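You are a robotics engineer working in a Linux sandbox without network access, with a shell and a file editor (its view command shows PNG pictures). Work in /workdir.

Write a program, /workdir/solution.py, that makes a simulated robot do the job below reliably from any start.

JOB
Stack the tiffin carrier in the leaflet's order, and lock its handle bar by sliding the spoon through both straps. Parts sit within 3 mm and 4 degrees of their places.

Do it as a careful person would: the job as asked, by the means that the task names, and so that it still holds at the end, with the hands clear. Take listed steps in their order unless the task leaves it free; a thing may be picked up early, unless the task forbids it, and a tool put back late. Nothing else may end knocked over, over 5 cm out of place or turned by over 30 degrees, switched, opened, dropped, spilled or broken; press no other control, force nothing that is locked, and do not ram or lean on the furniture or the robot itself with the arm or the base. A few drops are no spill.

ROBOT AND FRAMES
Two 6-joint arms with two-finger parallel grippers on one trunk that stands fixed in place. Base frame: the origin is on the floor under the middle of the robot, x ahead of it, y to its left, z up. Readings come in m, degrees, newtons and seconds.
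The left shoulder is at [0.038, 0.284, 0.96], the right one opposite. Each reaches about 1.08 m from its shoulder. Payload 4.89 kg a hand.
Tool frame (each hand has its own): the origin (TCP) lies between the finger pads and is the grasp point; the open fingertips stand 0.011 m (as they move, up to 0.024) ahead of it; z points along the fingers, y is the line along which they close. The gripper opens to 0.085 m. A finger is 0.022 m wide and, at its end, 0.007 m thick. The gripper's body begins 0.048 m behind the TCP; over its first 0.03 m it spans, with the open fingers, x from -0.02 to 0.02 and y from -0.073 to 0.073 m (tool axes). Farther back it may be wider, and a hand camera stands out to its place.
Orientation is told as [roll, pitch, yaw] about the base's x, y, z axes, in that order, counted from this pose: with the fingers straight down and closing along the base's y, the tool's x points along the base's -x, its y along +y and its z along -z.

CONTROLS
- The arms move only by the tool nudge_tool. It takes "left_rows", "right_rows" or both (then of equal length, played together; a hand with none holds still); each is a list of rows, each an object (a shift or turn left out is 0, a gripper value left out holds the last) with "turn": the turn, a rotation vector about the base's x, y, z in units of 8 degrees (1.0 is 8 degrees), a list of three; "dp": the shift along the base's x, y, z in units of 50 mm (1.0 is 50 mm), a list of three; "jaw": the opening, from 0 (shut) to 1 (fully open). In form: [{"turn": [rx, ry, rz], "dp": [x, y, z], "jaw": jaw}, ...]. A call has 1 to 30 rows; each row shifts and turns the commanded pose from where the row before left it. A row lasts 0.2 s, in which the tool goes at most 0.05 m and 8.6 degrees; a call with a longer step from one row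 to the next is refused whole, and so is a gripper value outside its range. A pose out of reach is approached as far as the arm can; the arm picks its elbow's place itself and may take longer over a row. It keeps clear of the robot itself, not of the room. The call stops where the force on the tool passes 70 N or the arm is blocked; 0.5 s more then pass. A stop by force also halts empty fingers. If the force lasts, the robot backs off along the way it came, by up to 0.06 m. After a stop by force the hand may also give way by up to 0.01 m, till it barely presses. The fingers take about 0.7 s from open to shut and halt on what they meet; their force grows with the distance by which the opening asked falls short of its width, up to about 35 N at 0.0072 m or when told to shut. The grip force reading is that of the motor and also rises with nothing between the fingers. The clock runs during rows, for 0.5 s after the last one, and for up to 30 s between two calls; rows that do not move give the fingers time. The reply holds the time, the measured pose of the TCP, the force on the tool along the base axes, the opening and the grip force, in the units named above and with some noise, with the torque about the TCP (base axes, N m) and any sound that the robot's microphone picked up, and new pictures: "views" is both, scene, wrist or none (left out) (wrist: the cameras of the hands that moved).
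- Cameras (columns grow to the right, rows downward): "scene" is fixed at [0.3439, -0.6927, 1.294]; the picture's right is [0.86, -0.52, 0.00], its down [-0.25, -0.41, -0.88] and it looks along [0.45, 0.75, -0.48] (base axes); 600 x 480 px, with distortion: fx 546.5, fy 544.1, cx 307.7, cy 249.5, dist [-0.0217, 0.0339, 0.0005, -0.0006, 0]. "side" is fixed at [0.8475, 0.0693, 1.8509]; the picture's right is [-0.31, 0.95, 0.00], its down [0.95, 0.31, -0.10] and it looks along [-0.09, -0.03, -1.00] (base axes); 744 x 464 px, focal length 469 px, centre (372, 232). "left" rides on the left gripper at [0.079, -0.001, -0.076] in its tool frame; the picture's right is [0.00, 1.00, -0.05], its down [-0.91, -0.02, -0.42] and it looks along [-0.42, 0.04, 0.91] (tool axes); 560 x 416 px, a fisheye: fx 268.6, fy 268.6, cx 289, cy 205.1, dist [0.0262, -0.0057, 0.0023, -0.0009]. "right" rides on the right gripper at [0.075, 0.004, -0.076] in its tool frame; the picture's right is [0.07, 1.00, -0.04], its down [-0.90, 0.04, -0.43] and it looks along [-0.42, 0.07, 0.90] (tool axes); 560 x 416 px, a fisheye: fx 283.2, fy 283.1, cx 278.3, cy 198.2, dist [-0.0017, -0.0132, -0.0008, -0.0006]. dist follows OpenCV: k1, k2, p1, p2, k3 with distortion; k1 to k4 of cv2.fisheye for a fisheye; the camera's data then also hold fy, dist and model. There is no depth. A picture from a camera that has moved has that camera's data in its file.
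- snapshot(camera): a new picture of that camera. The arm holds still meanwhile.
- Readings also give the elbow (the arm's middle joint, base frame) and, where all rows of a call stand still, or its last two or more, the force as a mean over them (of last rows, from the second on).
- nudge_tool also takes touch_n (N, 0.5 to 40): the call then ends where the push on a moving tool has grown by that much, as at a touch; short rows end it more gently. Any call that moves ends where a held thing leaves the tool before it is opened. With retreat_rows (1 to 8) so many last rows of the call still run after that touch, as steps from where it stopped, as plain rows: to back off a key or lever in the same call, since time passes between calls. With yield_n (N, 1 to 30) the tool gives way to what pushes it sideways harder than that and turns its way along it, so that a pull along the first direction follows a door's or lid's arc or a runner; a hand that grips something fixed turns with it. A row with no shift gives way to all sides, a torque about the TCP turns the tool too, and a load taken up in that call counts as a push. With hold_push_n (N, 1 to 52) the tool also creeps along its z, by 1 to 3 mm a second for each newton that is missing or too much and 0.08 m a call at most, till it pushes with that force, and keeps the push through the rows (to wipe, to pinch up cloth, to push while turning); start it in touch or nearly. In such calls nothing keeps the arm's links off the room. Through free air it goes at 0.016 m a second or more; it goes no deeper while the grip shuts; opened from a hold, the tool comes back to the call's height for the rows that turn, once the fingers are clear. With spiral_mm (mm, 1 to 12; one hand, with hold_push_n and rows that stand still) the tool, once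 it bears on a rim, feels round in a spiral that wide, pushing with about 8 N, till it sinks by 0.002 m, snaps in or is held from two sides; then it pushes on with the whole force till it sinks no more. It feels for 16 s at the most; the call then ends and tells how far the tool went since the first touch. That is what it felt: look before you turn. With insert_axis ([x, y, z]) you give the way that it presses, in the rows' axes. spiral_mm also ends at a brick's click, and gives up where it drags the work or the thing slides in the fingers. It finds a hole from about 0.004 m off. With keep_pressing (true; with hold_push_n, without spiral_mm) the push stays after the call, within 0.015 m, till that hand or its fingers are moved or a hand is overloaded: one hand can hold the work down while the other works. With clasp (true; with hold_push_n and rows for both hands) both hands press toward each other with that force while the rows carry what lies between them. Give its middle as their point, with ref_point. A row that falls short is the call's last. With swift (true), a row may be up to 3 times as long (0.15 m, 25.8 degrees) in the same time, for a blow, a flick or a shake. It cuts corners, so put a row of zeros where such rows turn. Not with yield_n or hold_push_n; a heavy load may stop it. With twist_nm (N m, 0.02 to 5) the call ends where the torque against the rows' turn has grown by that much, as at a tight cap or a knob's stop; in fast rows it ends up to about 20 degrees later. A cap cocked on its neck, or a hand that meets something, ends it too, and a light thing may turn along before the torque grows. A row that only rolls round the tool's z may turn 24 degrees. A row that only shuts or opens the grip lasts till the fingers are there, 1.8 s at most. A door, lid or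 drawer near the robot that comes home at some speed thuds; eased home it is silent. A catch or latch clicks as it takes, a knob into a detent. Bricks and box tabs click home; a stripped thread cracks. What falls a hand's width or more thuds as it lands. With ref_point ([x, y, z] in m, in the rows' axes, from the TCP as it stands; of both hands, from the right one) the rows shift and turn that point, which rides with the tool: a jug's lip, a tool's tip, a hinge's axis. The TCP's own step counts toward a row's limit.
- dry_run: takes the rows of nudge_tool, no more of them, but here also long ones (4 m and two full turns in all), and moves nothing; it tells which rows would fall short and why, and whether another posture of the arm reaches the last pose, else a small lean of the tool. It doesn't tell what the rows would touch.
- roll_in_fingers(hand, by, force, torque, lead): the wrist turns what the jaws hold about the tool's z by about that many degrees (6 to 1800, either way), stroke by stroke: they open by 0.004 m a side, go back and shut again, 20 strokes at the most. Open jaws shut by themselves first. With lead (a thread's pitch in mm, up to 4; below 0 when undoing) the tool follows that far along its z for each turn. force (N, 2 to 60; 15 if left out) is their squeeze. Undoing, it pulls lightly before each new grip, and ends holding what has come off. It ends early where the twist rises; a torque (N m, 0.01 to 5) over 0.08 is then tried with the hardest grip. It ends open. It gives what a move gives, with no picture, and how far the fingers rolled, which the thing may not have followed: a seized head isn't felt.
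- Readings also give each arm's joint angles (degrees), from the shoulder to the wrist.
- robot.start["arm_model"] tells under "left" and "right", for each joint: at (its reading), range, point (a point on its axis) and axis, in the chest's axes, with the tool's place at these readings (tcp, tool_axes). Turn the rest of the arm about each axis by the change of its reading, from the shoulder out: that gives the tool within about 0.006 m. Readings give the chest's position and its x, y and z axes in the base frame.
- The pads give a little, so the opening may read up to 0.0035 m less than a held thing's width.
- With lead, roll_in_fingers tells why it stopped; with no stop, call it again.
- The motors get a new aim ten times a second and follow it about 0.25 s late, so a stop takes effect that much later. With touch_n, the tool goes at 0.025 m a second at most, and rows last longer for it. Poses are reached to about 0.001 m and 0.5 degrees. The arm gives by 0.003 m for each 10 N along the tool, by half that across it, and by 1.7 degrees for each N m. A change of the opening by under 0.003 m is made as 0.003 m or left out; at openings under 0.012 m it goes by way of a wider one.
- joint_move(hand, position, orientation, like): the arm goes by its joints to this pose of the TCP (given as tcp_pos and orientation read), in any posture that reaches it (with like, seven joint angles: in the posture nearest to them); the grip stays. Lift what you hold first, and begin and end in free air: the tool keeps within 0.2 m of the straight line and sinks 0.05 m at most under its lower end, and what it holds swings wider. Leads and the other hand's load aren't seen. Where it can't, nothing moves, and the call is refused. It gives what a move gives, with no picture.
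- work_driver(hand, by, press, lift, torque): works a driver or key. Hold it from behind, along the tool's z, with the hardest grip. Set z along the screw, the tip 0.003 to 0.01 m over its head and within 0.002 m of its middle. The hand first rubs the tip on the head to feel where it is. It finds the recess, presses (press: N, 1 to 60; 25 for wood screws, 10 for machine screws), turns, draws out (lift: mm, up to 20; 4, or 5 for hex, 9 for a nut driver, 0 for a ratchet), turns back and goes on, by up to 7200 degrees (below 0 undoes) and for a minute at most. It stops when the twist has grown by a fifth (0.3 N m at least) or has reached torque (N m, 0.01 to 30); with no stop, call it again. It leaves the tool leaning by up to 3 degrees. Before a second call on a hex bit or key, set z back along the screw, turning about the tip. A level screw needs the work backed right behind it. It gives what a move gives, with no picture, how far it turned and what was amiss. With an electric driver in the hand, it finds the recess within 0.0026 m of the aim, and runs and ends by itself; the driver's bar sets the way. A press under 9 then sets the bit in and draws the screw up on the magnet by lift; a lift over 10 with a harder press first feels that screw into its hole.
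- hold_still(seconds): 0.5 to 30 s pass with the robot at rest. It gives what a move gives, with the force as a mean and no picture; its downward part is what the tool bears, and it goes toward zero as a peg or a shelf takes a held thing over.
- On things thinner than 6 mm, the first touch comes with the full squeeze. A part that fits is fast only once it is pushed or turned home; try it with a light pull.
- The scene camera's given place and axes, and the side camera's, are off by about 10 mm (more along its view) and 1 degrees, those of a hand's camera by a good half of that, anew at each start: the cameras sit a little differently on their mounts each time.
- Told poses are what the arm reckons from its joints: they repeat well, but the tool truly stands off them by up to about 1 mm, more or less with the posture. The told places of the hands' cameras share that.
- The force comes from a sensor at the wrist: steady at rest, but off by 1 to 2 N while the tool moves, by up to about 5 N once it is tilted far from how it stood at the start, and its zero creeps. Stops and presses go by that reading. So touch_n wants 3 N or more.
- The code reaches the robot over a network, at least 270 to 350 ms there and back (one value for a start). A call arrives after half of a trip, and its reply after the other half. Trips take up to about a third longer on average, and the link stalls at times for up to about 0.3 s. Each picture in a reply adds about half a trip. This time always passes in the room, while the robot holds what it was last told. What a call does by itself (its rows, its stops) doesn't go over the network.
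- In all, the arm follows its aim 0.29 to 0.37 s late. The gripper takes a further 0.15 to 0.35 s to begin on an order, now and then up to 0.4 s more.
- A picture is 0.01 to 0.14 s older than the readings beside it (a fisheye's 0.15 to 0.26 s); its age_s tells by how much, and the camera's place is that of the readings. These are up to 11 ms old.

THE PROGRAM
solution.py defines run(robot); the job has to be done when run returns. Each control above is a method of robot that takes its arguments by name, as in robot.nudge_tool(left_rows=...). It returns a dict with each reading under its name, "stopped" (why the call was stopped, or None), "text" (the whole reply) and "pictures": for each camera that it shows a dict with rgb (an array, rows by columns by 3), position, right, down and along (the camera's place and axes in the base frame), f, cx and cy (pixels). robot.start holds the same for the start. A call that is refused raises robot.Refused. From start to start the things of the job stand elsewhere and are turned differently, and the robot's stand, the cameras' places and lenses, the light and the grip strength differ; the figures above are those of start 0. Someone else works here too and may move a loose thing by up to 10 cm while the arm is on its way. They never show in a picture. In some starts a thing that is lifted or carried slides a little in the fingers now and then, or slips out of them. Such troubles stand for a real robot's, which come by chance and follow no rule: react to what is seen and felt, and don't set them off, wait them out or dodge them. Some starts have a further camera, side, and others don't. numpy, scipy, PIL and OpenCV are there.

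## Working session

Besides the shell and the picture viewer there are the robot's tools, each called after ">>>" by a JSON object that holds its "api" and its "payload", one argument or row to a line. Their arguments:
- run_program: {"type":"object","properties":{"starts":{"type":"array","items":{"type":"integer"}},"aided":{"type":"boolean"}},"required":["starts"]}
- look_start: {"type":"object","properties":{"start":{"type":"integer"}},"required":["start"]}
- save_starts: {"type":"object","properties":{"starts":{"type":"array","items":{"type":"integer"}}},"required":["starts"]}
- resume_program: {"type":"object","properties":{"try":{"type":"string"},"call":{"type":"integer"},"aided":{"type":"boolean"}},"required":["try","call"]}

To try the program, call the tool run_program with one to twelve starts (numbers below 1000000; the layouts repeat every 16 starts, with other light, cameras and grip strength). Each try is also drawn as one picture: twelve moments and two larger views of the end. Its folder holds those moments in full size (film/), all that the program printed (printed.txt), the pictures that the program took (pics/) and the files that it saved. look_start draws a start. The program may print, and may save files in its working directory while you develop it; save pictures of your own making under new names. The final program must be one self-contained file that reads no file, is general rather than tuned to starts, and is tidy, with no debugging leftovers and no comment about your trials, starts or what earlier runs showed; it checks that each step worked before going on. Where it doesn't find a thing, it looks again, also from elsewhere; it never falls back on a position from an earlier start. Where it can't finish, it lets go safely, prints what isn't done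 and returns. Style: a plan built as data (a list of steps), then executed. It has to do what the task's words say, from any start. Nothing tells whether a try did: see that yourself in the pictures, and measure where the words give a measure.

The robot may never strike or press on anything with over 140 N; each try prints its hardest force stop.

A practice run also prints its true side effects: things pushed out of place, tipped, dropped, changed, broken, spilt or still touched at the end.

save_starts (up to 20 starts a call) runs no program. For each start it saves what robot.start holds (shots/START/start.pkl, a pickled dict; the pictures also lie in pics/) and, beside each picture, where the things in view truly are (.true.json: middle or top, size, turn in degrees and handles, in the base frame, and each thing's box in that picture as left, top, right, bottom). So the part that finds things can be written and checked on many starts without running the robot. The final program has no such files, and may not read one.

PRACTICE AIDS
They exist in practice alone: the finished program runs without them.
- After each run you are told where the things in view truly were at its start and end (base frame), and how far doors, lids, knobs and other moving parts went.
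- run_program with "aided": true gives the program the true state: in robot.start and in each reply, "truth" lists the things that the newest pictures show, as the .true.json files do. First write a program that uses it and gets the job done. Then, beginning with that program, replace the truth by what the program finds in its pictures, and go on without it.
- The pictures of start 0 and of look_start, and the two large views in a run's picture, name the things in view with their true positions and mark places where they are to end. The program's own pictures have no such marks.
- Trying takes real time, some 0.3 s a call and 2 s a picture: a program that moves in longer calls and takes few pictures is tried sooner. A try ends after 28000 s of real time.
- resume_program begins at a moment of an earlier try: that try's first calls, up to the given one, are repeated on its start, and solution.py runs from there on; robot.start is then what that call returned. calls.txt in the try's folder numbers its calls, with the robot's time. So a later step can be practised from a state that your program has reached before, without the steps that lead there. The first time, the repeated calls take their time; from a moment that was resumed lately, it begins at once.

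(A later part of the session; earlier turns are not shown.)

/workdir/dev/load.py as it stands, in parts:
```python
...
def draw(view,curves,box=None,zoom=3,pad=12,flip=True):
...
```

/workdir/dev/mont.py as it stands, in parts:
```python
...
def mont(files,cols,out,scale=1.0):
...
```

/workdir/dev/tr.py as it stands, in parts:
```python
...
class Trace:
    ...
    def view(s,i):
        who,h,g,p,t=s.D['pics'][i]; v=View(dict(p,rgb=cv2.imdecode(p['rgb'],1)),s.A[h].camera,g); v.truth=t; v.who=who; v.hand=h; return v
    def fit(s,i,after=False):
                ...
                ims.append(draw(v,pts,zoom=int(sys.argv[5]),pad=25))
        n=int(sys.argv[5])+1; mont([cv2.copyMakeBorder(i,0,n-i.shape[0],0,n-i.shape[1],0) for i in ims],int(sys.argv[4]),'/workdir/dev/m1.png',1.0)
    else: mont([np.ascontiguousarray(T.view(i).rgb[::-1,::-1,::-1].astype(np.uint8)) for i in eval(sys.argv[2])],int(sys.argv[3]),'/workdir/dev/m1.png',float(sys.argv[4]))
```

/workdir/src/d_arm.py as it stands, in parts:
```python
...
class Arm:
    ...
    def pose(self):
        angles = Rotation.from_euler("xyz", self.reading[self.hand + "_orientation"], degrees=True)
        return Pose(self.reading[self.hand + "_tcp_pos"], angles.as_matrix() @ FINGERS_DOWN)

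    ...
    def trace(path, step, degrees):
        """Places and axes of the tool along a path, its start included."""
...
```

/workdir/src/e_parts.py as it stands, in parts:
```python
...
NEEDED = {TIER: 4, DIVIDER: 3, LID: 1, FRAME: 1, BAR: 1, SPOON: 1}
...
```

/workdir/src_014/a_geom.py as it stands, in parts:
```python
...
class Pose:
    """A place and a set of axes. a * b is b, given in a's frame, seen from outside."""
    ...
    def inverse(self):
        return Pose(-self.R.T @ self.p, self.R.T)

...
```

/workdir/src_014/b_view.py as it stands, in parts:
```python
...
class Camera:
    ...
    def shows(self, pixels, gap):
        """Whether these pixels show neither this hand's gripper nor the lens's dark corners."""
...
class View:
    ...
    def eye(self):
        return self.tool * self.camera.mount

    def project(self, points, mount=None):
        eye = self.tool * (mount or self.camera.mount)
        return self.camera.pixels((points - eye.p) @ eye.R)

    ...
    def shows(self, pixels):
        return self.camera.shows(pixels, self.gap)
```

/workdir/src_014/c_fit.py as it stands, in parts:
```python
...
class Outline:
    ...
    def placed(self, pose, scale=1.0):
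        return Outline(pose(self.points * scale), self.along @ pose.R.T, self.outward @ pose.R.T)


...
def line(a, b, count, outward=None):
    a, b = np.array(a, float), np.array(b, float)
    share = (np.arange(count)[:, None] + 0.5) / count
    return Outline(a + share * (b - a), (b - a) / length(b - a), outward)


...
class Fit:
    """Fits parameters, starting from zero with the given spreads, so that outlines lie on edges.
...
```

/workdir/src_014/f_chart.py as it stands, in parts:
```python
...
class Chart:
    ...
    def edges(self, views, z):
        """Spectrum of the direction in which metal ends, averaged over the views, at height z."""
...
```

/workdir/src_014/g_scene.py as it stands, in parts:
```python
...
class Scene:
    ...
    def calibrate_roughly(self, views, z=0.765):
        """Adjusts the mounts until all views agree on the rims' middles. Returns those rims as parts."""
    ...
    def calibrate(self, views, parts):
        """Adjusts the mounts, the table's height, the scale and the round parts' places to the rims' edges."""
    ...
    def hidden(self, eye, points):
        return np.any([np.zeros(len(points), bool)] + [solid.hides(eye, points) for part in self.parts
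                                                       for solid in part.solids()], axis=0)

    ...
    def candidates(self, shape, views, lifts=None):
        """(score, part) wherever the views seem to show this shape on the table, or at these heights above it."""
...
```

>>> {"api": "run_program", "payload": {
  "starts": [48,49,50,51,52,53,54,55],
  "aided": true
}}

```text
start 48: the program ran to its end; ended at 900 s after 411 calls; force stops 0; side effects: none; picture: runs/016_start48/film.png
truly, at the start (base frame, m): tiffin carrier frame middle [0.748, 0.074, 0.842], turned 179.0 degrees; tomato rice tier middle [0.641, 0.178, 0.766], turned -81.0 degrees; divider plate middle [0.877, 0.23, 0.75], turned -90.0 degrees; lemon rice tier middle [0.741, -0.207, 0.766], turned -96.0 degrees; divider plate middle [0.844, 0.38, 0.75], turned -149.0 degrees; green beans tier middle [0.673, -0.095, 0.766], turned -20.0 degrees; divider plate middle [0.887, 0.057, 0.75], turned 178.0 degrees; curd rice tier middle [0.628, 0.368, 0.766], turned 33.0 degrees; tiffin carrier lid middle [0.913, -0.072, 0.756], turned 101.0 degrees; handle bar middle [0.726, 0.354, 0.762], turned 93.0 degrees; locking spoon middle [0.857, -0.336, 0.767], turned -153.0 degrees
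truly, at the end (base frame, m): tiffin carrier frame middle [0.745, 0.07, 0.842], turned -86.0 degrees; tomato rice tier middle [0.745, 0.069, 0.769], turned -137.0 degrees; divider plate middle [0.745, 0.069, 0.825], turned -117.0 degrees; lemon rice tier middle [0.745, 0.069, 0.807], turned 13.0 degrees; divider plate middle [0.745, 0.07, 0.863], turned 154.0 degrees; green beans tier middle [0.746, 0.069, 0.844], turned 44.0 degrees; divider plate middle [0.745, 0.07, 0.788], turned 151.0 degrees; curd rice tier middle [0.744, 0.069, 0.882], turned -24.0 degrees; tiffin carrier lid middle [0.745, 0.07, 0.909], turned 180.0 degrees; handle bar middle [0.745, 0.07, 0.938], turned 94.0 degrees; locking spoon middle [0.746, 0.055, 0.924], turned -87.0 degrees
Could not put the handle bar over the straps: the handle bar does not go into its seat.
The tiffin carrier is stacked and locked.

start 49: the program ran to its end; ended at 817 s after 377 calls; force stops 0; side effects: none; picture: runs/016_start49/film.png
truly, at the start (base frame, m): tiffin carrier frame middle [0.821, 0.096, 0.847], turned -94.0 degrees; tomato rice tier middle [0.702, -0.045, 0.77], turned 3.0 degrees; divider plate middle [0.849, 0.237, 0.753], turned -101.0 degrees; lemon rice tier middle [0.664, 0.314, 0.77], turned -165.0 degrees; divider plate middle [0.89, 0.359, 0.753], turned -164.0 degrees; green beans tier middle [0.664, 0.086, 0.77], turned -130.0 degrees; divider plate middle [0.839, -0.051, 0.753], turned -12.0 degrees; curd rice tier middle [0.634, -0.214, 0.77], turned 42.0 degrees; tiffin carrier lid middle [0.837, -0.198, 0.76], turned -91.0 degrees; handle bar middle [0.847, 0.509, 0.765], turned 171.0 degrees; locking spoon middle [0.819, -0.322, 0.772],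 turned 157.0 degrees; wooden spoon rest middle [0.821, -0.323, 0.759], turned 157.0 degrees
truly, at the end (base frame, m): tiffin carrier frame middle [0.771, 0.041, 0.847], turned -90.0 degrees; tomato rice tier middle [0.771, 0.041, 0.773], turned 49.0 degrees; divider plate middle [0.77, 0.041, 0.829], turned -131.0 degrees; lemon rice tier middle [0.77, 0.041, 0.811], turned 122.0 degrees; divider plate middle [0.772, 0.042, 0.867], turned 136.0 degrees; green beans tier middle [0.771, 0.042, 0.848], turned 172.0 degrees; divider plate middle [0.77, 0.041, 0.792], turned -72.0 degrees; curd rice tier middle [0.771, 0.042, 0.886], turned 89.0 degrees; tiffin carrier lid middle [0.771, 0.042, 0.913], turned -30.0 degrees; handle bar middle [0.771, 0.041, 0.943], turned 90.0 degrees; locking spoon middle [0.771, 0.028, 0.93], turned -90.0 degrees
Could not slide the spoon through both straps: the spoon slipped out of the fingers.
Could not slide the spoon through both straps: the frame is not where it was.
The tiffin carrier is stacked and locked.

start 50: the program ran to its end; ended at 967 s after 441 calls; force stops 0; side effects: none; picture: runs/016_start50/film.png
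truly, at the start (base frame, m): tiffin carrier frame middle [0.85, 0.128, 0.839], turned 164.0 degrees; tomato rice tier middle [0.706, -0.027, 0.762], turned 14.0 degrees; divider plate middle [0.828, 0.265, 0.745], turned -161.0 degrees; lemon rice tier middle [0.639, 0.339, 0.762], turned -111.0 degrees; divider plate middle [0.815, 0.38, 0.745], turned -70.0 degrees; green beans tier middle [0.649, 0.164, 0.762], turned 25.0 degrees; divider plate middle [0.877, -0.063, 0.745], turned 179.0 degrees; curd rice tier middle [0.671, -0.165, 0.762], turned 90.0 degrees; tiffin carrier lid middle [0.929, -0.164, 0.752], turned 161.0 degrees; handle bar middle [0.748, 0.465, 0.757], turned -156.0 degrees; locking spoon middle [0.9, -0.31, 0.762], turned -151.0 degrees
truly, at the end (base frame, m): tiffin carrier frame middle [0.744, 0.091, 0.839], turned 87.0 degrees; tomato rice tier middle [0.745, 0.091, 0.765], turned 24.0 degrees; divider plate middle [0.744, 0.091, 0.784], turned -178.0 degrees; lemon rice tier middle [0.745, 0.09, 0.803], turned 169.0 degrees; divider plate middle [0.744, 0.09, 0.859], turned -134.0 degrees; green beans tier middle [0.744, 0.091, 0.841], turned -41.0 degrees; divider plate middle [0.744, 0.09, 0.821], turned -124.0 degrees; curd rice tier middle [0.745, 0.09, 0.878], turned 132.0 degrees; tiffin carrier lid middle [0.744, 0.091, 0.906], turned -141.0 degrees; handle bar middle [0.743, 0.09, 0.935], turned 86.0 degrees; locking spoon middle [0.743, 0.076, 0.922], turned -92.0 degrees
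Could not stack the third tier: the tier slipped out of the fingers.
Could not put the handle bar over the straps: the handle bar does not go into its seat.
The tiffin carrier is stacked and locked.

start 51: the program ran to its end; ended at 367 s after 135 calls; force stops 0; side effects: none; picture: runs/016_start51/film.png
truly, at the start (base frame, m): tiffin carrier frame middle [0.717, 0.094, 0.843], turned -90.0 degrees; tomato rice tier middle [0.743, 0.423, 0.767], turned -148.0 degrees; divider plate middle [0.885, 0.267, 0.75], turned 17.0 degrees; lemon rice tier middle [0.733, -0.126, 0.767], turned 172.0 degrees; divider plate middle [0.915, 0.385, 0.75], turned -86.0 degrees; green beans tier middle [0.695, 0.298, 0.767], turned 107.0 degrees; divider plate middle [0.887, -0.101, 0.75], turned -86.0 degrees; curd rice tier middle [0.878, 0.069, 0.767], turned 168.0 degrees; tiffin carrier lid middle [0.971, -0.228, 0.757], turned -99.0 degrees; handle bar middle [1.022, 0.508, 0.762], turned -60.0 degrees; locking spoon middle [0.812, -0.333, 0.767], turned 150.0 degrees; wooden spoon rest middle [0.815, -0.336, 0.756], turned 135.0 degrees
truly, at the end (base frame, m): tiffin carrier frame middle [0.717, 0.094, 0.843], turned -90.0 degrees; tomato rice tier middle [0.743, 0.423, 0.767], turned -148.0 degrees; divider plate middle [0.885, 0.267, 0.75], turned 17.0 degrees; lemon rice tier middle [0.733, -0.126, 0.767], turned 172.0 degrees; divider plate middle [0.915, 0.385, 0.75], turned -86.0 degrees; green beans tier middle [0.695, 0.298, 0.767], turned 107.0 degrees; divider plate middle [0.887, -0.101, 0.75], turned -86.0 degrees; curd rice tier middle [0.878, 0.069, 0.767], turned 168.0 degrees; tiffin carrier lid middle [0.971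, -0.228, 0.757], turned -99.0 degrees; handle bar middle [1.022, 0.508, 0.762], turned -60.0 degrees; locking spoon middle [0.812, -0.333, 0.767], turned 150.0 degrees
Could not find the parts and read the leaflet: not found: tier.
Could not find the parts and read the leaflet: not found: tier.
Could not find the parts and read the leaflet: not found: tier.
Could not find the parts and read the leaflet: not found: tier.
Could not find the parts and read the leaflet: not found: tier.
Not done: find the parts and read the leaflet; clear the spoon off the other parts; stand the frame within reach; stack the first tier; stack the first divider plate; stack the second tier; stack the second divider plate; stack the third tier; stack the third divider plate; stack the fourth tier; put on the lid; put the handle bar over the straps; slide the spoon through both straps; push the spoon home; take the hands clear.

start 52: the program ran to its end; ended at 968 s after 429 calls; force stops 0; side effects: none; picture: runs/016_start52/film.png
truly, at the start (base frame, m): tiffin carrier frame middle [0.826, 0.042, 0.835], turned -104.0 degrees; tomato rice tier middle [0.751, -0.18, 0.759], turned -119.0 degrees; divider plate middle [0.882, 0.214, 0.743], turned 27.0 degrees; lemon rice tier middle [0.705, 0.317, 0.759], turned 80.0 degrees; divider plate middle [0.815, 0.352, 0.743], turned 9.0 degrees; green beans tier middle [0.754, 0.22, 0.759], turned -98.0 degrees; divider plate middle [0.93, -0.107, 0.743], turned -74.0 degrees; curd rice tier middle [0.721, -0.005, 0.759], turned -98.0 degrees; tiffin carrier lid middle [0.897, -0.23, 0.749], turned -85.0 degrees; handle bar middle [0.694, 0.44, 0.755], turned 0.0 degrees; locking spoon middle [0.81, -0.338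, 0.759], turned -177.0 degrees; wooden spoon rest middle [0.812, -0.333, 0.748], turned -167.0 degrees
truly, at the end (base frame, m): tiffin carrier frame middle [0.721, 0.113, 0.835], turned -90.0 degrees; tomato rice tier middle [0.72, 0.113, 0.762], turned -58.0 degrees; divider plate middle [0.72, 0.113, 0.781], turned -4.0 degrees; lemon rice tier middle [0.719, 0.114, 0.8], turned 16.0 degrees; divider plate middle [0.719, 0.114, 0.818], turned -38.0 degrees; green beans tier middle [0.72, 0.114, 0.837], turned -174.0 degrees; divider plate middle [0.72, 0.114, 0.856], turned -32.0 degrees; curd rice tier middle [0.719, 0.114, 0.875], turned -144.0 degrees; tiffin carrier lid middle [0.719, 0.114, 0.902], turned -25.0 degrees; handle bar middle [0.721, 0.113, 0.931], turned -89.0 degrees; locking spoon middle [0.722, 0.098, 0.918], turned -90.0 degrees
Could not put the handle bar over the straps: the frame is not where it was.
Could not put the handle bar over the straps: the frame is not where it was.
The tiffin carrier is stacked and locked.

start 53: the program ran to its end; ended at 667 s after 306 calls; force stops 0; side effects: none; picture: runs/016_start53/film.png
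truly, at the start (base frame, m): tiffin carrier frame middle [0.91, 0.048, 0.834], turned 166.0 degrees; tomato rice tier middle [0.661, -0.235, 0.755], turned -93.0 degrees; divider plate middle [0.879, 0.236, 0.737], turned -92.0 degrees; lemon rice tier middle [0.691, -0.119, 0.755], turned -75.0 degrees; divider plate middle [0.798, 0.404, 0.737], turned -93.0 degrees; green beans tier middle [0.716, 0.227, 0.755], turned 46.0 degrees; divider plate middle [0.894, -0.107, 0.737], turned -102.0 degrees; curd rice tier middle [0.766, 0.093, 0.755], turned 43.0 degrees; tiffin carrier lid middle [0.915, -0.272, 0.744], turned -104.0 degrees; handle bar middle [0.912, 0.553, 0.75], turned 138.0 degrees; locking spoon middle [0.792, -0.386, 0.756], turned -161.0 degrees; wooden spoon rest middle [0.793, -0.386, 0.743], turned -161.0 degrees
truly, at the end (base frame, m): tiffin carrier frame middle [0.79, -0.016, 0.834], turned 90.0 degrees; tomato rice tier middle [0.79, -0.015, 0.758], turned -49.0 degrees; divider plate middle [0.791, -0.015, 0.816], turned -123.0 degrees; lemon rice tier middle [0.791, -0.014, 0.797], turned -18.0 degrees; divider plate middle [0.79, -0.017, 0.855], turned -155.0 degrees; green beans tier middle [0.79, -0.016, 0.836], turned -29.0 degrees; divider plate middle [0.79, -0.015, 0.777], turned -87.0 degrees; curd rice tier middle [0.791, -0.016, 0.875], turned 42.0 degrees; tiffin carrier lid middle [0.79, -0.016, 0.903], turned -44.0 degrees; handle bar middle [0.79, -0.016, 0.934], turned 90.0 degrees; locking spoon middle [0.789, -0.032, 0.92], turned -90.0 degrees
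The tiffin carrier is stacked and locked.

start 54: the program ran to its end; ended at 811 s after 378 calls; force stops 0; side effects: none; picture: runs/016_start54/film.png
truly, at the start (base frame, m): tiffin carrier frame middle [0.915, 0.117, 0.842], turned 174.0 degrees; tomato rice tier middle [0.805, -0.029, 0.765], turned -135.0 degrees; divider plate middle [0.721, 0.289, 0.748], turned -86.0 degrees; lemon rice tier middle [0.661, 0.113, 0.765], turned 87.0 degrees; divider plate middle [0.89, 0.346, 0.748], turned -122.0 degrees; green beans tier middle [0.821, -0.428, 0.765], turned 48.0 degrees; divider plate middle [0.927, -0.082, 0.748], turned -107.0 degrees; curd rice tier middle [0.651, 0.469, 0.765], turned -22.0 degrees; tiffin carrier lid middle [0.907, -0.199, 0.755], turned 118.0 degrees; handle bar middle [0.883, 0.463, 0.76], turned -2.0 degrees; locking spoon middle [0.725, -0.246, 0.764], turned -148.0 degrees; wooden spoon rest middle [0.732, -0.243, 0.753], turned -166.0 degrees
truly, at the end (base frame, m): tiffin carrier frame middle [0.693, -0.011, 0.842], turned 92.0 degrees; tomato rice tier middle [0.693, -0.01, 0.768], turned 3.0 degrees; divider plate middle [0.694, -0.011, 0.824], turned -113.0 degrees; lemon rice tier middle [0.695, -0.011, 0.806], turned 76.0 degrees; divider plate middle [0.693, -0.012, 0.862], turned -179.0 degrees; green beans tier middle [0.693, -0.012, 0.843], turned 139.0 degrees; divider plate middle [0.694, -0.01, 0.787], turned -76.0 degrees; curd rice tier middle [0.694, -0.012, 0.881], turned -92.0 degrees; tiffin carrier lid middle [0.693, -0.011, 0.908], turned -178.0 degrees; handle bar middle [0.693, -0.012, 0.938], turned -87.0 degrees; locking spoon middle [0.694, -0.027, 0.925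], turned -88.0 degrees; wooden spoon rest middle [0.736, -0.249, 0.753], turned -166.0 degrees
The tiffin carrier is stacked and locked.

start 55: the program ran to its end; ended at 626 s after 295 calls; force stops 0; side effects: none; picture: runs/016_start55/film.png
truly, at the start (base frame, m): tiffin carrier frame middle [0.724, -0.031, 0.846], turned 99.0 degrees; tomato rice tier middle [0.728, 0.124, 0.767], turned -17.0 degrees; divider plate middle [0.858, 0.047, 0.75], turned 98.0 degrees; lemon rice tier middle [0.691, 0.31, 0.767], turned -108.0 degrees; divider plate middle [0.899, 0.225, 0.75], turned 42.0 degrees; green beans tier middle [0.667, -0.276, 0.767], turned 103.0 degrees; divider plate middle [0.89, -0.076, 0.75], turned -37.0 degrees; curd rice tier middle [0.758, -0.18, 0.767], turned 0.0 degrees; tiffin carrier lid middle [0.925, -0.204, 0.757], turned 11.0 degrees; handle bar middle [0.769, 0.44, 0.762], turned -80.0 degrees; locking spoon middle [0.73, -0.396, 0.766], turned -162.0 degrees; wooden spoon rest middle [0.732, -0.395, 0.755], turned -162.0 degrees
truly, at the end (base frame, m): tiffin carrier frame middle [0.725, -0.031, 0.846], turned 99.0 degrees; tomato rice tier middle [0.726, -0.031, 0.77], turned -23.0 degrees; divider plate middle [0.726, -0.031, 0.789], turned 91.0 degrees; lemon rice tier middle [0.726, -0.03, 0.809], turned -175.0 degrees; divider plate middle [0.725, -0.03, 0.867], turned 6.0 degrees; green beans tier middle [0.725, -0.031, 0.848], turned -172.0 degrees; divider plate middle [0.725, -0.031, 0.828], turned -12.0 degrees; curd rice tier middle [0.726, -0.03, 0.887], turned 83.0 degrees; tiffin carrier lid middle [0.726, -0.03, 0.915], turned 80.0 degrees; handle bar middle [0.725,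 -0.031, 0.945], turned -81.0 degrees; locking spoon middle [0.728, -0.046, 0.931], turned -81.0 degrees; wooden spoon rest middle [0.732, -0.395, 0.755], turned -162.0 degrees
The tiffin carrier is stacked and locked.
```

```bash
cd /workdir && f(){ sed -E 's/yaw 0.0 //; s/\[-?0.0 -?0.0 -?0.0\] //g; s/tilt 0.0\/0$//; s/ +/ /g; s/moved //' | cut -c1-135; }; for r in 48 50 52 53 54 55 49; do echo == $r; awk '/stack handle bar/{f=1} f' runs/016_start$r/log.txt | grep -E "follow_pile|lower|TROUBLE" | sed -n 2,5p | f; done; grep -h -B5 -A3 "TROUBLE.*slipped" runs/016*/log.txt | f; grep -B3 "frame is not" runs/016_start49/log.txt | f
```

```text
== 48
 530 fit62 follow_pile frame [61] sup 0.83 [-0.9 -0.3 0.0] [0.0 0.0 0.2] err [-0.2 -0.2 -0.2] yaw 0.2 
 547 lower True [0.2 0.3 4.4] F [0.3, -0.1, 1.6]
 551 lower True [0.1 -0.3 4.3] F [0.3, -0.6, 1.4]
 556 fit64 follow_pile frame [62] sup 0.84 [0.2 -0.4 0.0] [0.0 0.0 0.1] err [0.0 -0.6 -0.2] yaw 0.3 
== 50
 610 fit63 follow_pile frame [74] sup 0.79 [0.2 -1.2 0.0] [0.0 0.0 -1.0] err [0.0 -1.8 -0.7] yaw 0.3 
 624 lower True [0.1 0.4 27.7] F [-0.1, 0.0, 0.3]
 628 fit65 follow_pile frame [75] sup 0.77 [-0.1 0.3 0.0] [0.0 0.0 0.1] err [-0.0 -1.5 -0.7] yaw 0.4 
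 645 lower True [-0.1 -0.1 27.6] F [-0.6, 0.5, 0.3]
== 52
 536 fit62 follow_pile frame [61] sup 0.80 [0.3 -0.8 0.0] [0.0 0.0 0.5] err [0.7 0.1 0.7] yaw 0.3 
 558 lower True [-0.3 -0.3 4.9] F [0.1, -1.0, 0.6]
 562 lower True [-0.4 -0.0 4.7] F [0.6, -0.8, 0.9]
 567 fit64 follow_pile frame [62] sup 0.80 [-0.2 -0.1 0.0] err [0.5 0.0 0.7] yaw 0.3 
== 53
 529 fit62 follow_pile frame [61] sup 0.75 [-0.7 -0.7 0.0] [0.0 0.0 0.2] err [0.5 -0.7 0.0] yaw 0.6 
 548 lower True [0.3 0.4 1.6] F [0.7, 0.1, 0.2]
 555 fit63 follow_pile frame [62] sup 0.68 [0.3 0.4 0.0] [0.0 0.0 -0.4] err [0.8 -0.3 0.0] yaw 0.2 
 563 fit65 follow_pile frame [63] sup 0.69 [0.3 0.1 0.0] [0.0 0.0 -0.7] err [1.1 -0.1 0.0] yaw -0.5 
== 54
 563 fit64 follow_pile frame [63] sup 0.72 [-0.4 0.7 0.0] [0.0 0.0 -1.0] err [-0.1 0.1 0.8] yaw 1.2 
 581 lower True [0.2 0.1 17.0] F [0.1, -0.2, 0.3]
 586 fit66 follow_pile frame [64] sup 0.70 [0.0 -0.3 0.0] [0.0 0.0 -0.3] err [-0.0 -0.1 0.8] yaw 0.9 
 600 lower True [-0.2 -0.4 17.8] F [0.4, 0.0, -2.0]
== 55
 486 fit60 follow_pile frame [59] sup 0.81 [-1.3 -0.6 0.0] [0.0 0.0 0.2] err [0.2 0.3 -1.2] yaw 0.3 
 501 lower True [-0.0 0.4 1.3] F [-0.2, 0.3, 0.7]
 507 fit61 follow_pile frame [60] sup 0.74 [-0.7 -0.2 0.0] [0.0 0.0 -0.2] err [-0.5 0.1 -1.2] yaw 0.1 
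 515 fit63 follow_pile frame [61] sup 0.79 [1.6 0.6 0.0] [0.0 0.0 -0.3] err [1.1 0.6 -1.2] yaw -0.2 
== 49
 537 fit64 follow_pile frame [63] sup 0.78 [-0.3 0.4 0.0] [0.0 0.0 -0.2] err [0.1 1.0 -0.9] yaw 0.1 
 557 lower True [0.3 -0.2 1.8] F [0.1, -0.1, 0.1]
 564 fit65 follow_pile frame [64] sup 0.76 [-0.3 -0.2 0.0] [0.0 0.0 -0.3] err [-0.2 0.8 -0.9] yaw -0.2 
 572 fit67 follow_pile frame [65] sup 0.79 [0.7 -0.0 0.0] [0.0 0.0 0.3] err [0.5 0.8 -0.9] yaw 0.1 
 572 take spoon right lean0 
 576 fit68 locate spoon [66] sup 0.93 [1.4 -0.6 -0.1] [0.0 0.0 1.1] err [1.9 -1.1 -2.2] yaw 0.1 tilt 0.0/1
 582 lower False [-0.2 0.4 -1.2] F [-0.6, -0.7, 0.4]
 585 open_to 8.6
 587 STOP right stopped in row 5 (right hand): the held thing left the tool; the commanded pose is now the measured one [] [-0.4, -0.4,
 587 TROUBLE thread_spoon the spoon slipped out of the fingers
 587 recover
 587 let_go right
 590 overview 
--
 324 take tier left lean0 
 333 fit31 locate tier [39] sup 0.91 [-0.4 -0.0 0.0] err [0.2 -0.5 0.0] 
 339 lower False [0.4 0.2 0.7] F [-0.1, 0.2, 0.5]
 340 open_to 3.7
 343 STOP left stopped in row 8 (left hand): the held thing left the tool; the commanded pose is now the measured one [] [-0.2, -0.2, 0
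 343 TROUBLE stack the tier slipped out of the fingers
 343 recover
 343 let_go left
 347 overview 
 590 overview 
 649 thread_spoon
 659 fit69 follow_pile frame [79] sup 0.39 [0.4 0.8 0.0] [0.0 0.0 -0.6] err [-0.1 0.9 -0.9] yaw -86.6 
 659 TROUBLE thread_spoon the frame is not where it was
```

```bash
cd /workdir && dev/L 016_start48 505 720 | cut -c1-125 | head -32; echo; dev/L 016_start50 585 745 | grep -v follow | cut -c1-125 | head -16; echo;  dev/L 016_start52 525 900 | cut -c1-125| head -30; dev/L 016_start54 545 660 | grep -v follow| cut -c1-125| head -16
```

```text
 505 fit57 follow_pile frame [58] sup 0.79 [0.7 0.1 0.0] err [0.7 0.1 -0.2] yaw -0.0 
 505 fit58 is_seated lid [58] sup 0.96 [-0.7 1.1 1.2] [0.0 -0.3 0.0] err [-0.0 0.1 0.1] tilt 0.3/0
 505 is_seated True [-0.7 1.1 1.2]
 505 stack handle bar
 505 take handle bar left lean0 
 513 fit59 locate bar [59] sup 0.94 [-1.0 -0.3 0.0] [0.0 0.0 -0.4] err [-0.5 -0.3 -0.6] yaw -0.4 
 519 lower False [-0.4 0.0 -0.5]
 522 open_to 24.7
 525 fit60 hold bar [60] sup 0.68 [-0.4 0.1 -0.0] [-0.3 -0.0 0.0] err [-0.1 -0.1 0.0] yaw -0.5 tilt 0.7/0
 530 fit61 hold bar [61] sup 0.58 [0.5 1.3 3.1] [2.2 -0.0 -0.1] err [0.1 0.2 3.7] yaw -0.0 tilt 2.3/1
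 530 fit62 follow_pile frame [61] sup 0.83 [-0.9 -0.3 0.0] [0.0 0.0 0.2] err [-0.2 -0.2 -0.2] yaw 0.2 
 547 lower True [0.2 0.3 4.4]
 551 lower True [0.1 -0.3 4.3]
 556 fit63 hold bar [62] sup 0.58 [0.5 0.2 0.5] [0.7 -0.0 -0.0] err [0.6 -0.1 3.5] yaw -0.5 tilt 0.6/2
 556 fit64 follow_pile frame [62] sup 0.84 [0.2 -0.4 0.0] [0.0 0.0 0.1] err [0.0 -0.6 -0.2] yaw 0.3 
 568 settle [-0.4 -0.4 -0.1]
 575 lower True [-0.9 0.5 5.0]
 579 lower True [-0.2 -0.1 4.8]
 584 fit65 hold bar [63] sup 0.57 [-0.3 0.1 0.2] [-0.1 -0.0 -0.0] err [0.8 0.3 3.7] tilt 0.3/3
 584 fit66 follow_pile frame [63] sup 0.83 [-0.3 -0.3 0.0] [0.0 0.0 0.1] err [0.7 0.1 -0.2] yaw 0.4 
 599 lower True [0.1 -0.2 25.0]
 603 fit67 hold bar [64] sup 0.55 [0.4 -0.1 0.8] [0.8 -0.0 -0.1] err [0.6 0.1 5.0] yaw -0.5 tilt 0.6/2
 603 fit68 follow_pile frame [64] sup 0.85 [-0.0 -0.1 0.0] err [0.7 -0.0 -0.2] yaw 0.4 
 608 settle [-0.6 0.2 -0.4]
 622 lower True [0.0 0.2 6.0]
 626 lower True [-0.3 -0.3 5.8]
 631 fit69 hold bar [65] sup 0.57 [-0.5 -0.5 -1.0] [-0.8 -0.0 0.0] err [-0.1 0.6 3.9] yaw 0.4 tilt 1.1/3
 631 fit70 follow_pile frame [65] sup 0.84 [-0.1 -0.0 0.0] [0.0 0.0 0.1] err [0.5 -0.0 -0.2] yaw 0.5 
 636 settle [0.6 -0.3 -0.2]
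 647 lower True [-0.5 -0.1 29.2]
 652 fit71 hold bar [66] sup 0.56 [0.6 1.2 0.3] [-0.2 -0.0 -0.1] err [0.9 0.9 8.4] yaw -0.6 tilt 0.4/2
 652 fit72 follow_pile frame [66] sup 0.85 [0.5 0.1 0.0] [0.0 0.0 -0.6] err [0.0 0.1 -0.2] yaw -0.1 

 590 fit60 locate bar [72] sup 0.93 [-0.1 1.6 0.0] [0.0 0.0 -0.4] err [0.9 0.1 0.2] yaw -0.4 
 596 lower False [0.3 -0.2 0.1]
 600 open_to 24.8
 602 fit61 hold bar [73] sup 0.75 [-0.0 0.7 -0.4] [0.1 -0.2 -0.0] err [1.0 -0.7 0.1] yaw -0.3 tilt 0.2/0
 610 fit62 hold bar [74] sup 0.51 [0.9 2.6 -0.0] [5.7 0.1 0.1] err [1.1 -0.6 2.7] yaw 0.3 tilt 5.3/1
 624 lower True [0.1 0.4 27.7]
 628 fit64 hold bar [75] sup 0.47 [0.1 0.2 -0.8] [0.6 -0.0 -0.0] err [1.4 -0.7 1.4] yaw 0.2 tilt 0.5/6
 633 settle [-0.5 -0.0 0.5]
 642 settle [-0.6 0.2 0.1]
 645 lower True [-0.1 -0.1 27.6]
 649 fit66 hold bar [76] sup 0.46 [0.1 -0.2 0.2] [0.0 -0.0 -0.1] err [1.6 -1.0 1.7] yaw -0.5 tilt 0.0/7
 654 settle [0.5 -0.1 -0.3]
 663 settle [-0.0 0.4 -0.5]
 670 lower True [-0.1 0.6 3.6]
 674 lower True [0.2 -0.3 3.9]
 680 fit68 hold bar [77] sup 0.48 [-0.2 0.3 -0.2] [0.3 -0.0 -0.0] err [1.2 -0.8 1.8] tilt 0.5/7

 525 lower False [-0.1 -0.2 -0.3]
 528 open_to 24.8
 530 fit60 hold bar [60] sup 0.72 [0.4 -0.0 0.5] [-0.0 -0.8 -0.1] err [0.8 -0.4 0.0] yaw -0.5 tilt 0.7/0
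 536 fit61 hold bar [61] sup 0.48 [0.7 0.8 4.6] [1.1 -0.0 -0.0] err [0.6 -0.3 5.3] tilt 0.9/1
 536 fit62 follow_pile frame [61] sup 0.80 [0.3 -0.8 0.0] [0.0 0.0 0.5] err [0.7 0.1 0.7] yaw 0.3 
 541 settle [0.9 -0.2 -0.3]
 550 settle [-0.1 0.4 -0.3]
 558 lower True [-0.3 -0.3 4.9]
 562 lower True [-0.4 -0.0 4.7]
 567 fit63 hold bar [62] sup 0.47 [0.2 0.4 2.6] [0.8 0.0 -0.1] err [1.2 0.0 6.5] yaw -0.6 tilt 1.1/0
 567 fit64 follow_pile frame [62] sup 0.80 [-0.2 -0.1 0.0] err [0.5 0.0 0.7] yaw 0.3 
 582 lower True [-0.0 0.3 7.8]
 587 fit65 hold bar [63] sup 0.52 [0.0 0.1 0.1] [-1.4 -0.0 -0.1] err [0.4 0.8 7.3] yaw 0.1 tilt 1.4/1
 587 fit66 follow_pile frame [63] sup 0.77 [0.0 0.7 0.0] [0.0 0.0 0.7] err [0.5 -0.3 0.7] 
 602 lower True [-0.1 -0.2 7.5]
 608 fit67 hold bar [64] sup 0.49 [0.3 0.5 1.9] [0.9 0.0 -0.0] err [0.5 0.4 8.9] tilt 0.9/0
 608 fit68 follow_pile frame [64] sup 0.80 [-0.2 -0.1 0.0] err [0.4 -0.4 0.7] 
 616 move TOUCH [-20.7 0.1 -0.5]
 619 fit69 hold bar [65] sup 0.52 [-0.3 -0.6 0.2] [-0.8 -0.0 -0.0] err [0.7 1.2 9.3] yaw -0.0 tilt 0.7/0
 619 fit70 follow_pile frame [65] sup 0.79 [0.2 0.3 0.0] [0.0 0.0 -0.6] err [0.6 -0.1 0.7] yaw 0.5 
 634 lower True [0.1 -0.1 9.6]
 639 fit71 hold bar [66] sup 0.66 [-0.9 -1.2 -6.2] [-3.5 -0.0 0.1] err [-0.0 0.7 3.7] yaw -0.4 tilt 3.5/0
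 639 fit72 follow_pile frame [66] sup 0.28 [-3.8 -0.9 0.0] [0.0 0.0 -0.2] err [42.8 -0.9 -12.3] yaw -0.8 tilt 0.0/25
 639 TROUBLE stack the frame is not where it was
 639 recover
 651 lower True [-0.3 -0.3 6.8]
 651 let_go left
 654 overview 
 714 stack handle bar
 714 take handle bar left lean0 
 550 lower False [0.4 -0.2 -0.3]
 553 open_to 24.8
 556 fit62 hold bar [62] sup 0.76 [-0.1 0.2 -1.4] [-0.0 -0.3 -0.0] err [0.7 0.7 -1.0] yaw 0.5 tilt 0.4/0
 563 fit63 hold bar [63] sup 0.59 [-1.2 -1.5 -3.3] [-2.2 -0.1 -0.0] err [-1.1 -1.0 -4.1] yaw -0.1 tilt 2.1/1
 581 lower True [0.2 0.1 17.0]
 586 fit65 hold bar [64] sup 0.58 [-0.0 -0.2 -0.1] [-0.2 -0.0 -0.0] err [-1.3 -1.0 -4.7] yaw 0.4 tilt 0.1/3
 600 lower True [-0.2 -0.4 17.8]
 605 fit67 hold bar [65] sup 0.56 [-0.2 0.2 -0.4] [-0.3 -0.0 -0.0] err [-1.3 -1.1 -4.7] yaw -0.1 tilt 0.2/3
 617 settle [0.9 0.5 -0.5]
 622 lower True [-0.9 -0.1 17.6]
 627 fit69 hold bar [66] sup 0.57 [0.1 0.0 0.1] [0.7 0.0 0.0] err [-1.4 -1.5 -5.0] yaw 0.3 tilt 0.9/3
 632 settle [-0.5 -0.2 -0.1]
 647 lower True [-0.3 0.4 7.1]
 652 fit71 hold bar [67] sup 0.56 [-0.2 0.1 0.4] [0.1 0.0 -0.0] err [-1.0 -1.5 -4.9] yaw 0.4 tilt 0.4/3
 657 settle [-0.2 0.8 0.2]
```

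```bash
cd /workdir/dev && cat > t23.py <<'E'
from tr import *
ims=[]
for run,ks in eval(sys.argv[1]):
    T=Trace(run)
    for i in ks:
        P,V,f=T.fit(i,True); v=V[0]
        pts=[p.edges(v).placed(p.pose).points for p in P]; pts=[q[~T.S.hidden(v.eye.p,q)&v.shows(v.project(q))] for q in pts]
        ims.append(draw(v,pts,box=eval(sys.argv[2]),zoom=float(sys.argv[3])))
mont(ims,int(sys.argv[4]),'/workdir/dev/m1.png',1.0)
E
python t23.py "[('016_start48',(60,61)),('016_start50',(61,62)),('016_start52',(60,61)),('016_start54',(62,63))]" "[190,90,380,380]" 2.1 4
```

```text
(no output)
```

View /workdir/dev/m1.png

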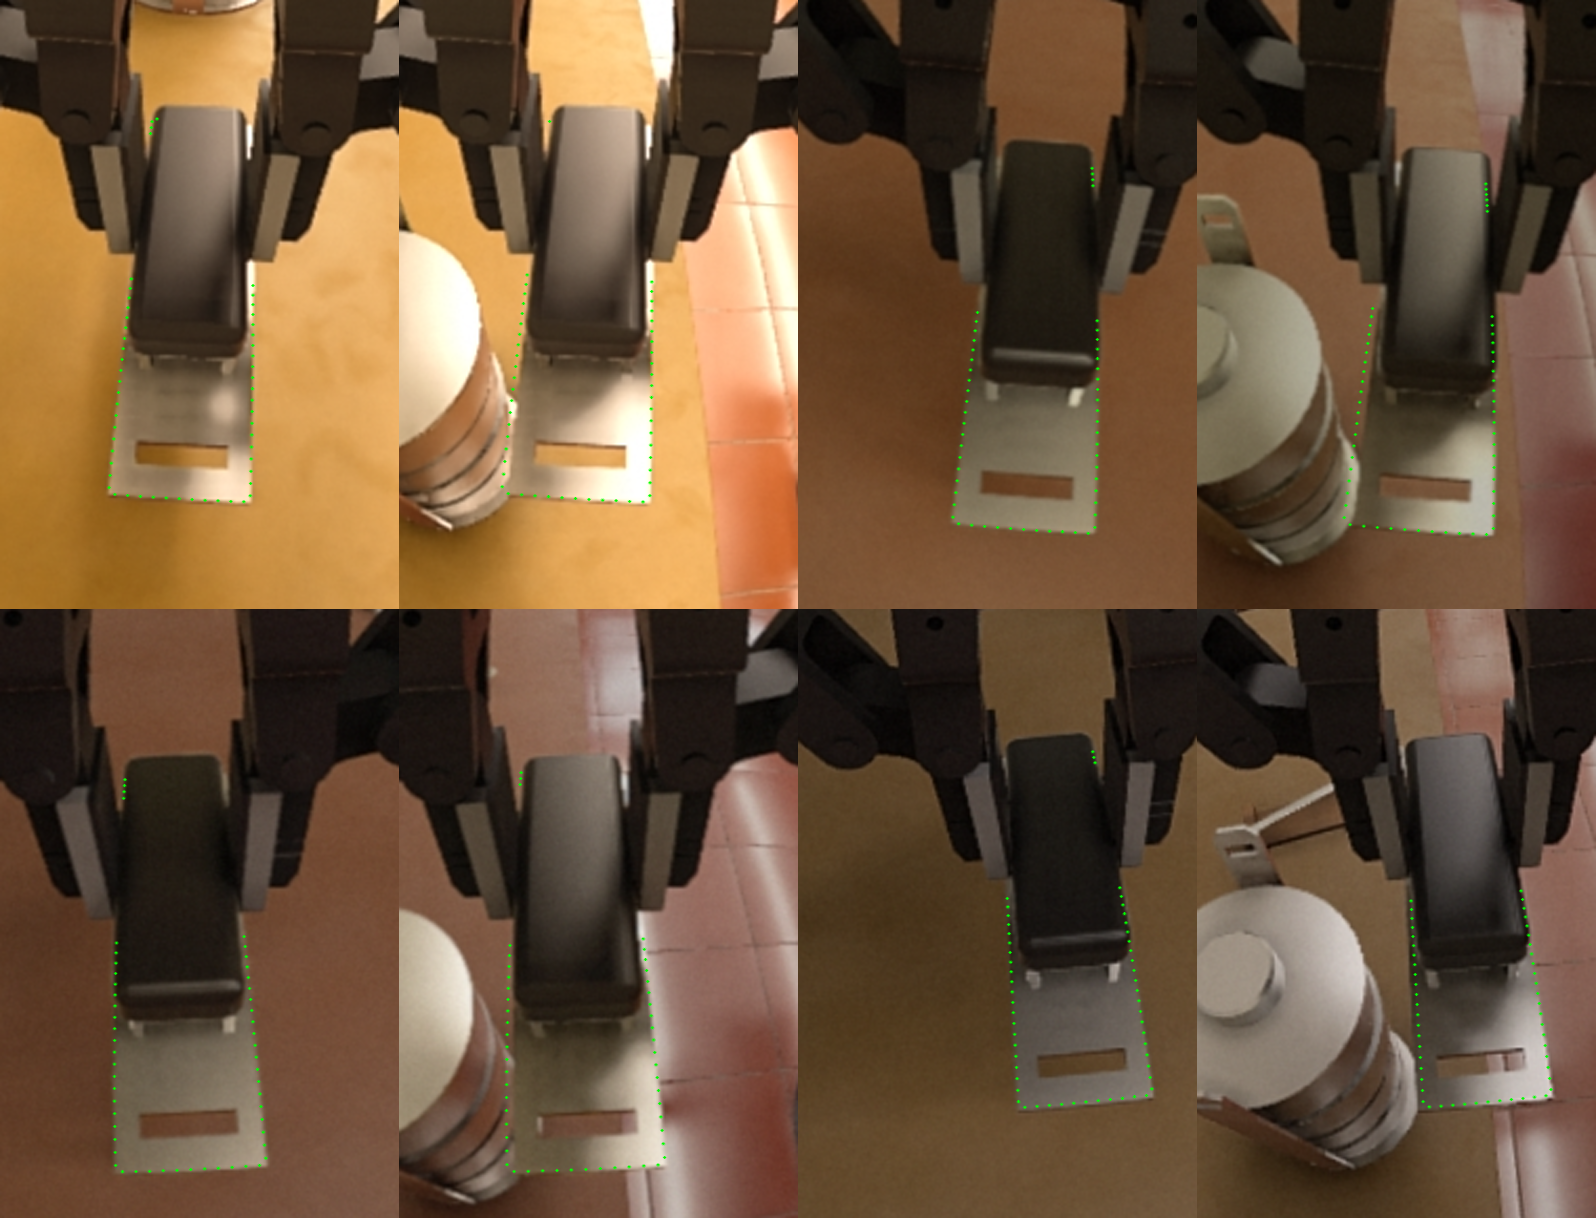

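```bash
cd /workdir/dev && cat > t28.py <<'E'
from tr import *
np.set_printoptions(precision=1)
R=[]
for f in sorted(glob.glob('/workdir/runs/01[246]*/trace.pkl')):
    run=f.split('/')[-2]; T=Trace(run); sc=T.S
    for i,f in enumerate(T.fits):
        if f['state'][f['parts'][0]][0]=='handle bar' and f['who']=='check_hold' and T.fits[i-1]['who']=='locate':
            P,V,f=T.fit(i); p=P[0]; v=V[0]; eye=p.pose.inverse()(v.eye.p); s=np.sign(eye[0]); out=[]
            for x,z in ((0.06,0.0028),(0.0522,0.0028),(0.047,0.0028),(0.0332,0.0237),(-0.0323,0.0338)):
                L=line([s*x,-0.008,z],[s*x,0.008,z],12).placed(Pose(),p.scale)
                ft=Fit(lambda q:[(v,L.placed(p.pose*Pose([s*q[0],0,0])),None,0)],[0.003],reach=4)
                out.append(ft.x[0]*1000)
            out=np.array(out); out[1:]-=out[0]; R.append(out); print(run,out,end=' | '); break
print(); print(np.median(R,0),np.std(R,0))
T=Trace('016_start51'); S=T.S
V=[T.view(i) for i in range(12)]
S.calibrate(V,S.calibrate_roughly(V)); np.set_printoptions(precision=3); print(S.table,S.scale)
for sh in NEEDED: print(sh.name,[(round(float(s),2),p.pose.p[:2]) for s,p in S.candidates(sh,V)])
E
python t28.py | sed 's/array//g'; python tr.py 016_start51 '[0,3,4,5,9,11]' 3 0.8
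```

```text
014_start32 [-0.   0.2 -0.4  0.7  1.8] | 014_start33 [ 1.2  0.2 -0.2 -2.5  0.9] | 014_start42 [ 0.5  0.1 -0.4  0.5  0.4] | 014_start45 [-0.2  0.2 -0.3  0.8  0.7] | 014_start46 [ 0.2 -0.  -0.5  0.2 -0.2] | 016_start48 [ 0.2  0.1 -0.3  0.6  0.6] | 016_start49 [-0.3  0.3 -0.2  1.2  1.8] | 016_start50 [-0.1  0.  -0.3  0.7  0.3] | 016_start52 [ 0.1  0.1 -0.4  0.4 -0.3] | 016_start53 [ 0.6  0.2 -0.3  0.3 -0.6] | 016_start54 [ 1.2  0.2 -0.3 -2.6  0.7] | 016_start55 [ 0.   0.2 -0.4  0.5  0.6] | 
[ 0.2  0.2 -0.3  0.5  0.6] [0.5 0.1 0.1 1.2 0.7]
0.7437033385819724 1.0106531948983648
tier [(1.05, ([0.879, 0.069])), (1.03, ([0.695, 0.297])), (0.85, ([0.743, 0.423]))]
divider plate [(1.04, ([ 0.888, -0.102])), (1.03, ([0.886, 0.267])), (1.0, ([0.915, 0.384]))]
lid [(0.88, ([ 0.973, -0.228]))]
frame [(0.98, ([0.717, 0.094]))]
handle bar [(1.12, ([1.02 , 0.507]))]
spoon [(0.97, ([ 0.812, -0.333]))]
```

View /workdir/dev/m1.png

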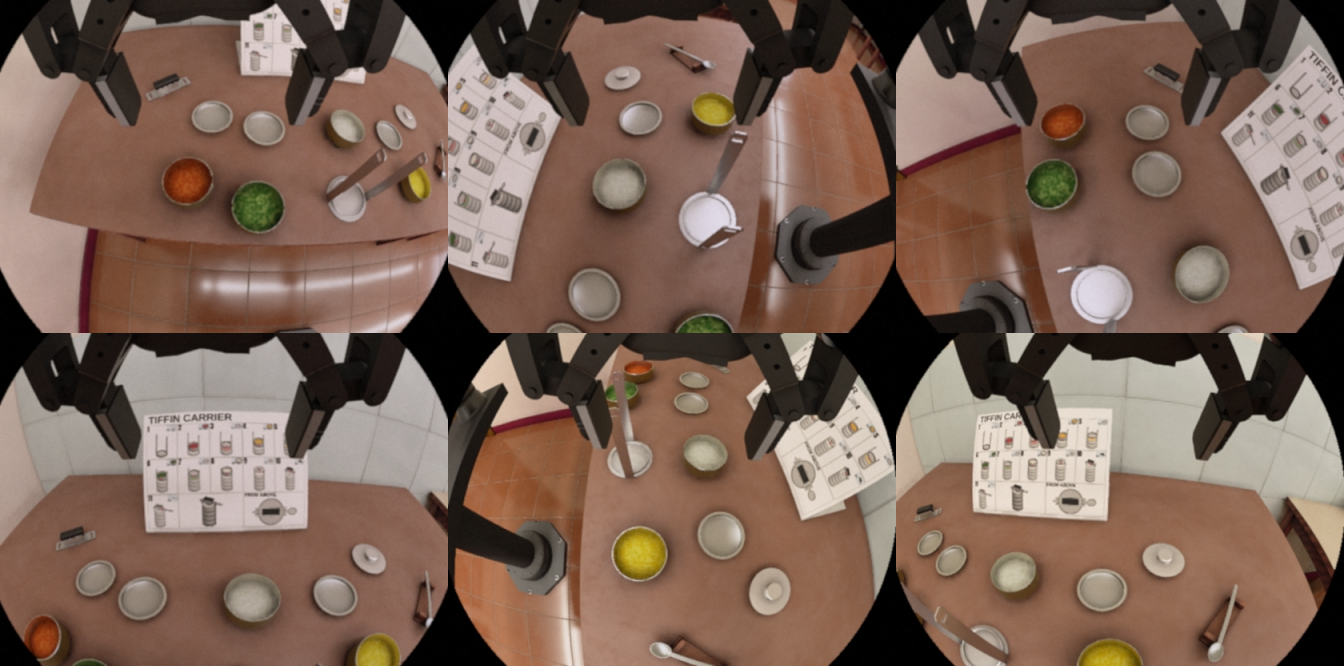

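>>> {"api": "save_starts", "payload": {
  "starts": [100,101,102,103,104,105,106,107,108,109,110,111,112,113,114,115,116,117,118,119]
}}

```text
shots/100: start.pkl, pics/000_scene.true.json, pics/000_right.true.json, pics/000_left.true.json, pics/000_side.true.json
shots/101: start.pkl, pics/000_scene.true.json, pics/000_right.true.json, pics/000_left.true.json, pics/000_side.true.json
shots/102: start.pkl, pics/000_scene.true.json, pics/000_right.true.json, pics/000_left.true.json, pics/000_side.true.json
shots/103: start.pkl, pics/000_scene.true.json, pics/000_right.true.json, pics/000_left.true.json, pics/000_side.true.json
shots/104: start.pkl, pics/000_scene.true.json, pics/000_right.true.json, pics/000_left.true.json, pics/000_side.true.json
shots/105: start.pkl, pics/000_scene.true.json, pics/000_right.true.json, pics/000_left.true.json, pics/000_side.true.json
shots/106: start.pkl, pics/000_scene.true.json, pics/000_right.true.json, pics/000_left.true.json, pics/000_side.true.json
shots/107: start.pkl, pics/000_scene.true.json, pics/000_right.true.json, pics/000_left.true.json, pics/000_side.true.json
shots/108: start.pkl, pics/000_scene.true.json, pics/000_right.true.json, pics/000_left.true.json, pics/000_side.true.json
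shots/109: start.pkl, pics/000_scene.true.json, pics/000_right.true.json, pics/000_left.true.json, pics/000_side.true.json
shots/110: start.pkl, pics/000_scene.true.json, pics/000_right.true.json, pics/000_left.true.json, pics/000_side.true.json
shots/111: start.pkl, pics/000_scene.true.json, pics/000_right.true.json, pics/000_left.true.json, pics/000_side.true.json
shots/112: start.pkl, pics/000_scene.true.json, pics/000_right.true.json, pics/000_left.true.json, pics/000_side.true.json
shots/113: start.pkl, pics/000_scene.true.json, pics/000_right.true.json, pics/000_left.true.json, pics/000_side.true.json
shots/114: start.pkl, pics/000_scene.true.json, pics/000_right.true.json, pics/000_left.true.json, pics/000_side.true.json
shots/115: start.pkl, pics/000_scene.true.json, pics/000_right.true.json, pics/000_left.true.json, pics/000_side.true.json
shots/116: start.pkl, pics/000_scene.true.json, pics/000_right.true.json, pics/000_left.true.json, pics/000_side.true.json
shots/117: start.pkl, pics/000_scene.true.json, pics/000_right.true.json, pics/000_left.true.json, pics/000_side.true.json
shots/118: start.pkl, pics/000_scene.true.json, pics/000_right.true.json, pics/000_left.true.json, pics/000_side.true.json
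shots/119: start.pkl, pics/000_scene.true.json, pics/000_right.true.json, pics/000_left.true.json, pics/000_side.true.json
```

>>> {"api": "save_starts", "payload": {
  "starts": [120,121,122,123,124,125,126,127,128,129,130,131,132,133,134,135,136,137,138,139]
}}

```text
shots/120: start.pkl, pics/000_scene.true.json, pics/000_right.true.json, pics/000_left.true.json, pics/000_side.true.json
shots/121: start.pkl, pics/000_scene.true.json, pics/000_right.true.json, pics/000_left.true.json, pics/000_side.true.json
shots/122: start.pkl, pics/000_scene.true.json, pics/000_right.true.json, pics/000_left.true.json, pics/000_side.true.json
shots/123: start.pkl, pics/000_scene.true.json, pics/000_right.true.json, pics/000_left.true.json, pics/000_side.true.json
shots/124: start.pkl, pics/000_scene.true.json, pics/000_right.true.json, pics/000_left.true.json, pics/000_side.true.json
shots/125: start.pkl, pics/000_scene.true.json, pics/000_right.true.json, pics/000_left.true.json, pics/000_side.true.json
shots/126: start.pkl, pics/000_scene.true.json, pics/000_right.true.json, pics/000_left.true.json, pics/000_side.true.json
shots/127: start.pkl, pics/000_scene.true.json, pics/000_right.true.json, pics/000_left.true.json, pics/000_side.true.json
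shots/128: start.pkl, pics/000_scene.true.json, pics/000_right.true.json, pics/000_left.true.json, pics/000_side.true.json
shots/129: start.pkl, pics/000_scene.true.json, pics/000_right.true.json, pics/000_left.true.json, pics/000_side.true.json
shots/130: start.pkl, pics/000_scene.true.json, pics/000_right.true.json, pics/000_left.true.json, pics/000_side.true.json
shots/131: start.pkl, pics/000_scene.true.json, pics/000_right.true.json, pics/000_left.true.json, pics/000_side.true.json
shots/132: start.pkl, pics/000_scene.true.json, pics/000_right.true.json, pics/000_left.true.json, pics/000_side.true.json
shots/133: start.pkl, pics/000_scene.true.json, pics/000_right.true.json, pics/000_left.true.json, pics/000_side.true.json
shots/134: start.pkl, pics/000_scene.true.json, pics/000_right.true.json, pics/000_left.true.json, pics/000_side.true.json
shots/135: start.pkl, pics/000_scene.true.json, pics/000_right.true.json, pics/000_left.true.json, pics/000_side.true.json
shots/136: start.pkl, pics/000_scene.true.json, pics/000_right.true.json, pics/000_left.true.json, pics/000_side.true.json
shots/137: start.pkl, pics/000_scene.true.json, pics/000_right.true.json, pics/000_left.true.json, pics/000_side.true.json
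shots/138: start.pkl, pics/000_scene.true.json, pics/000_right.true.json, pics/000_left.true.json, pics/000_side.true.json
shots/139: start.pkl, pics/000_scene.true.json, pics/000_right.true.json, pics/000_left.true.json, pics/000_side.true.json
```

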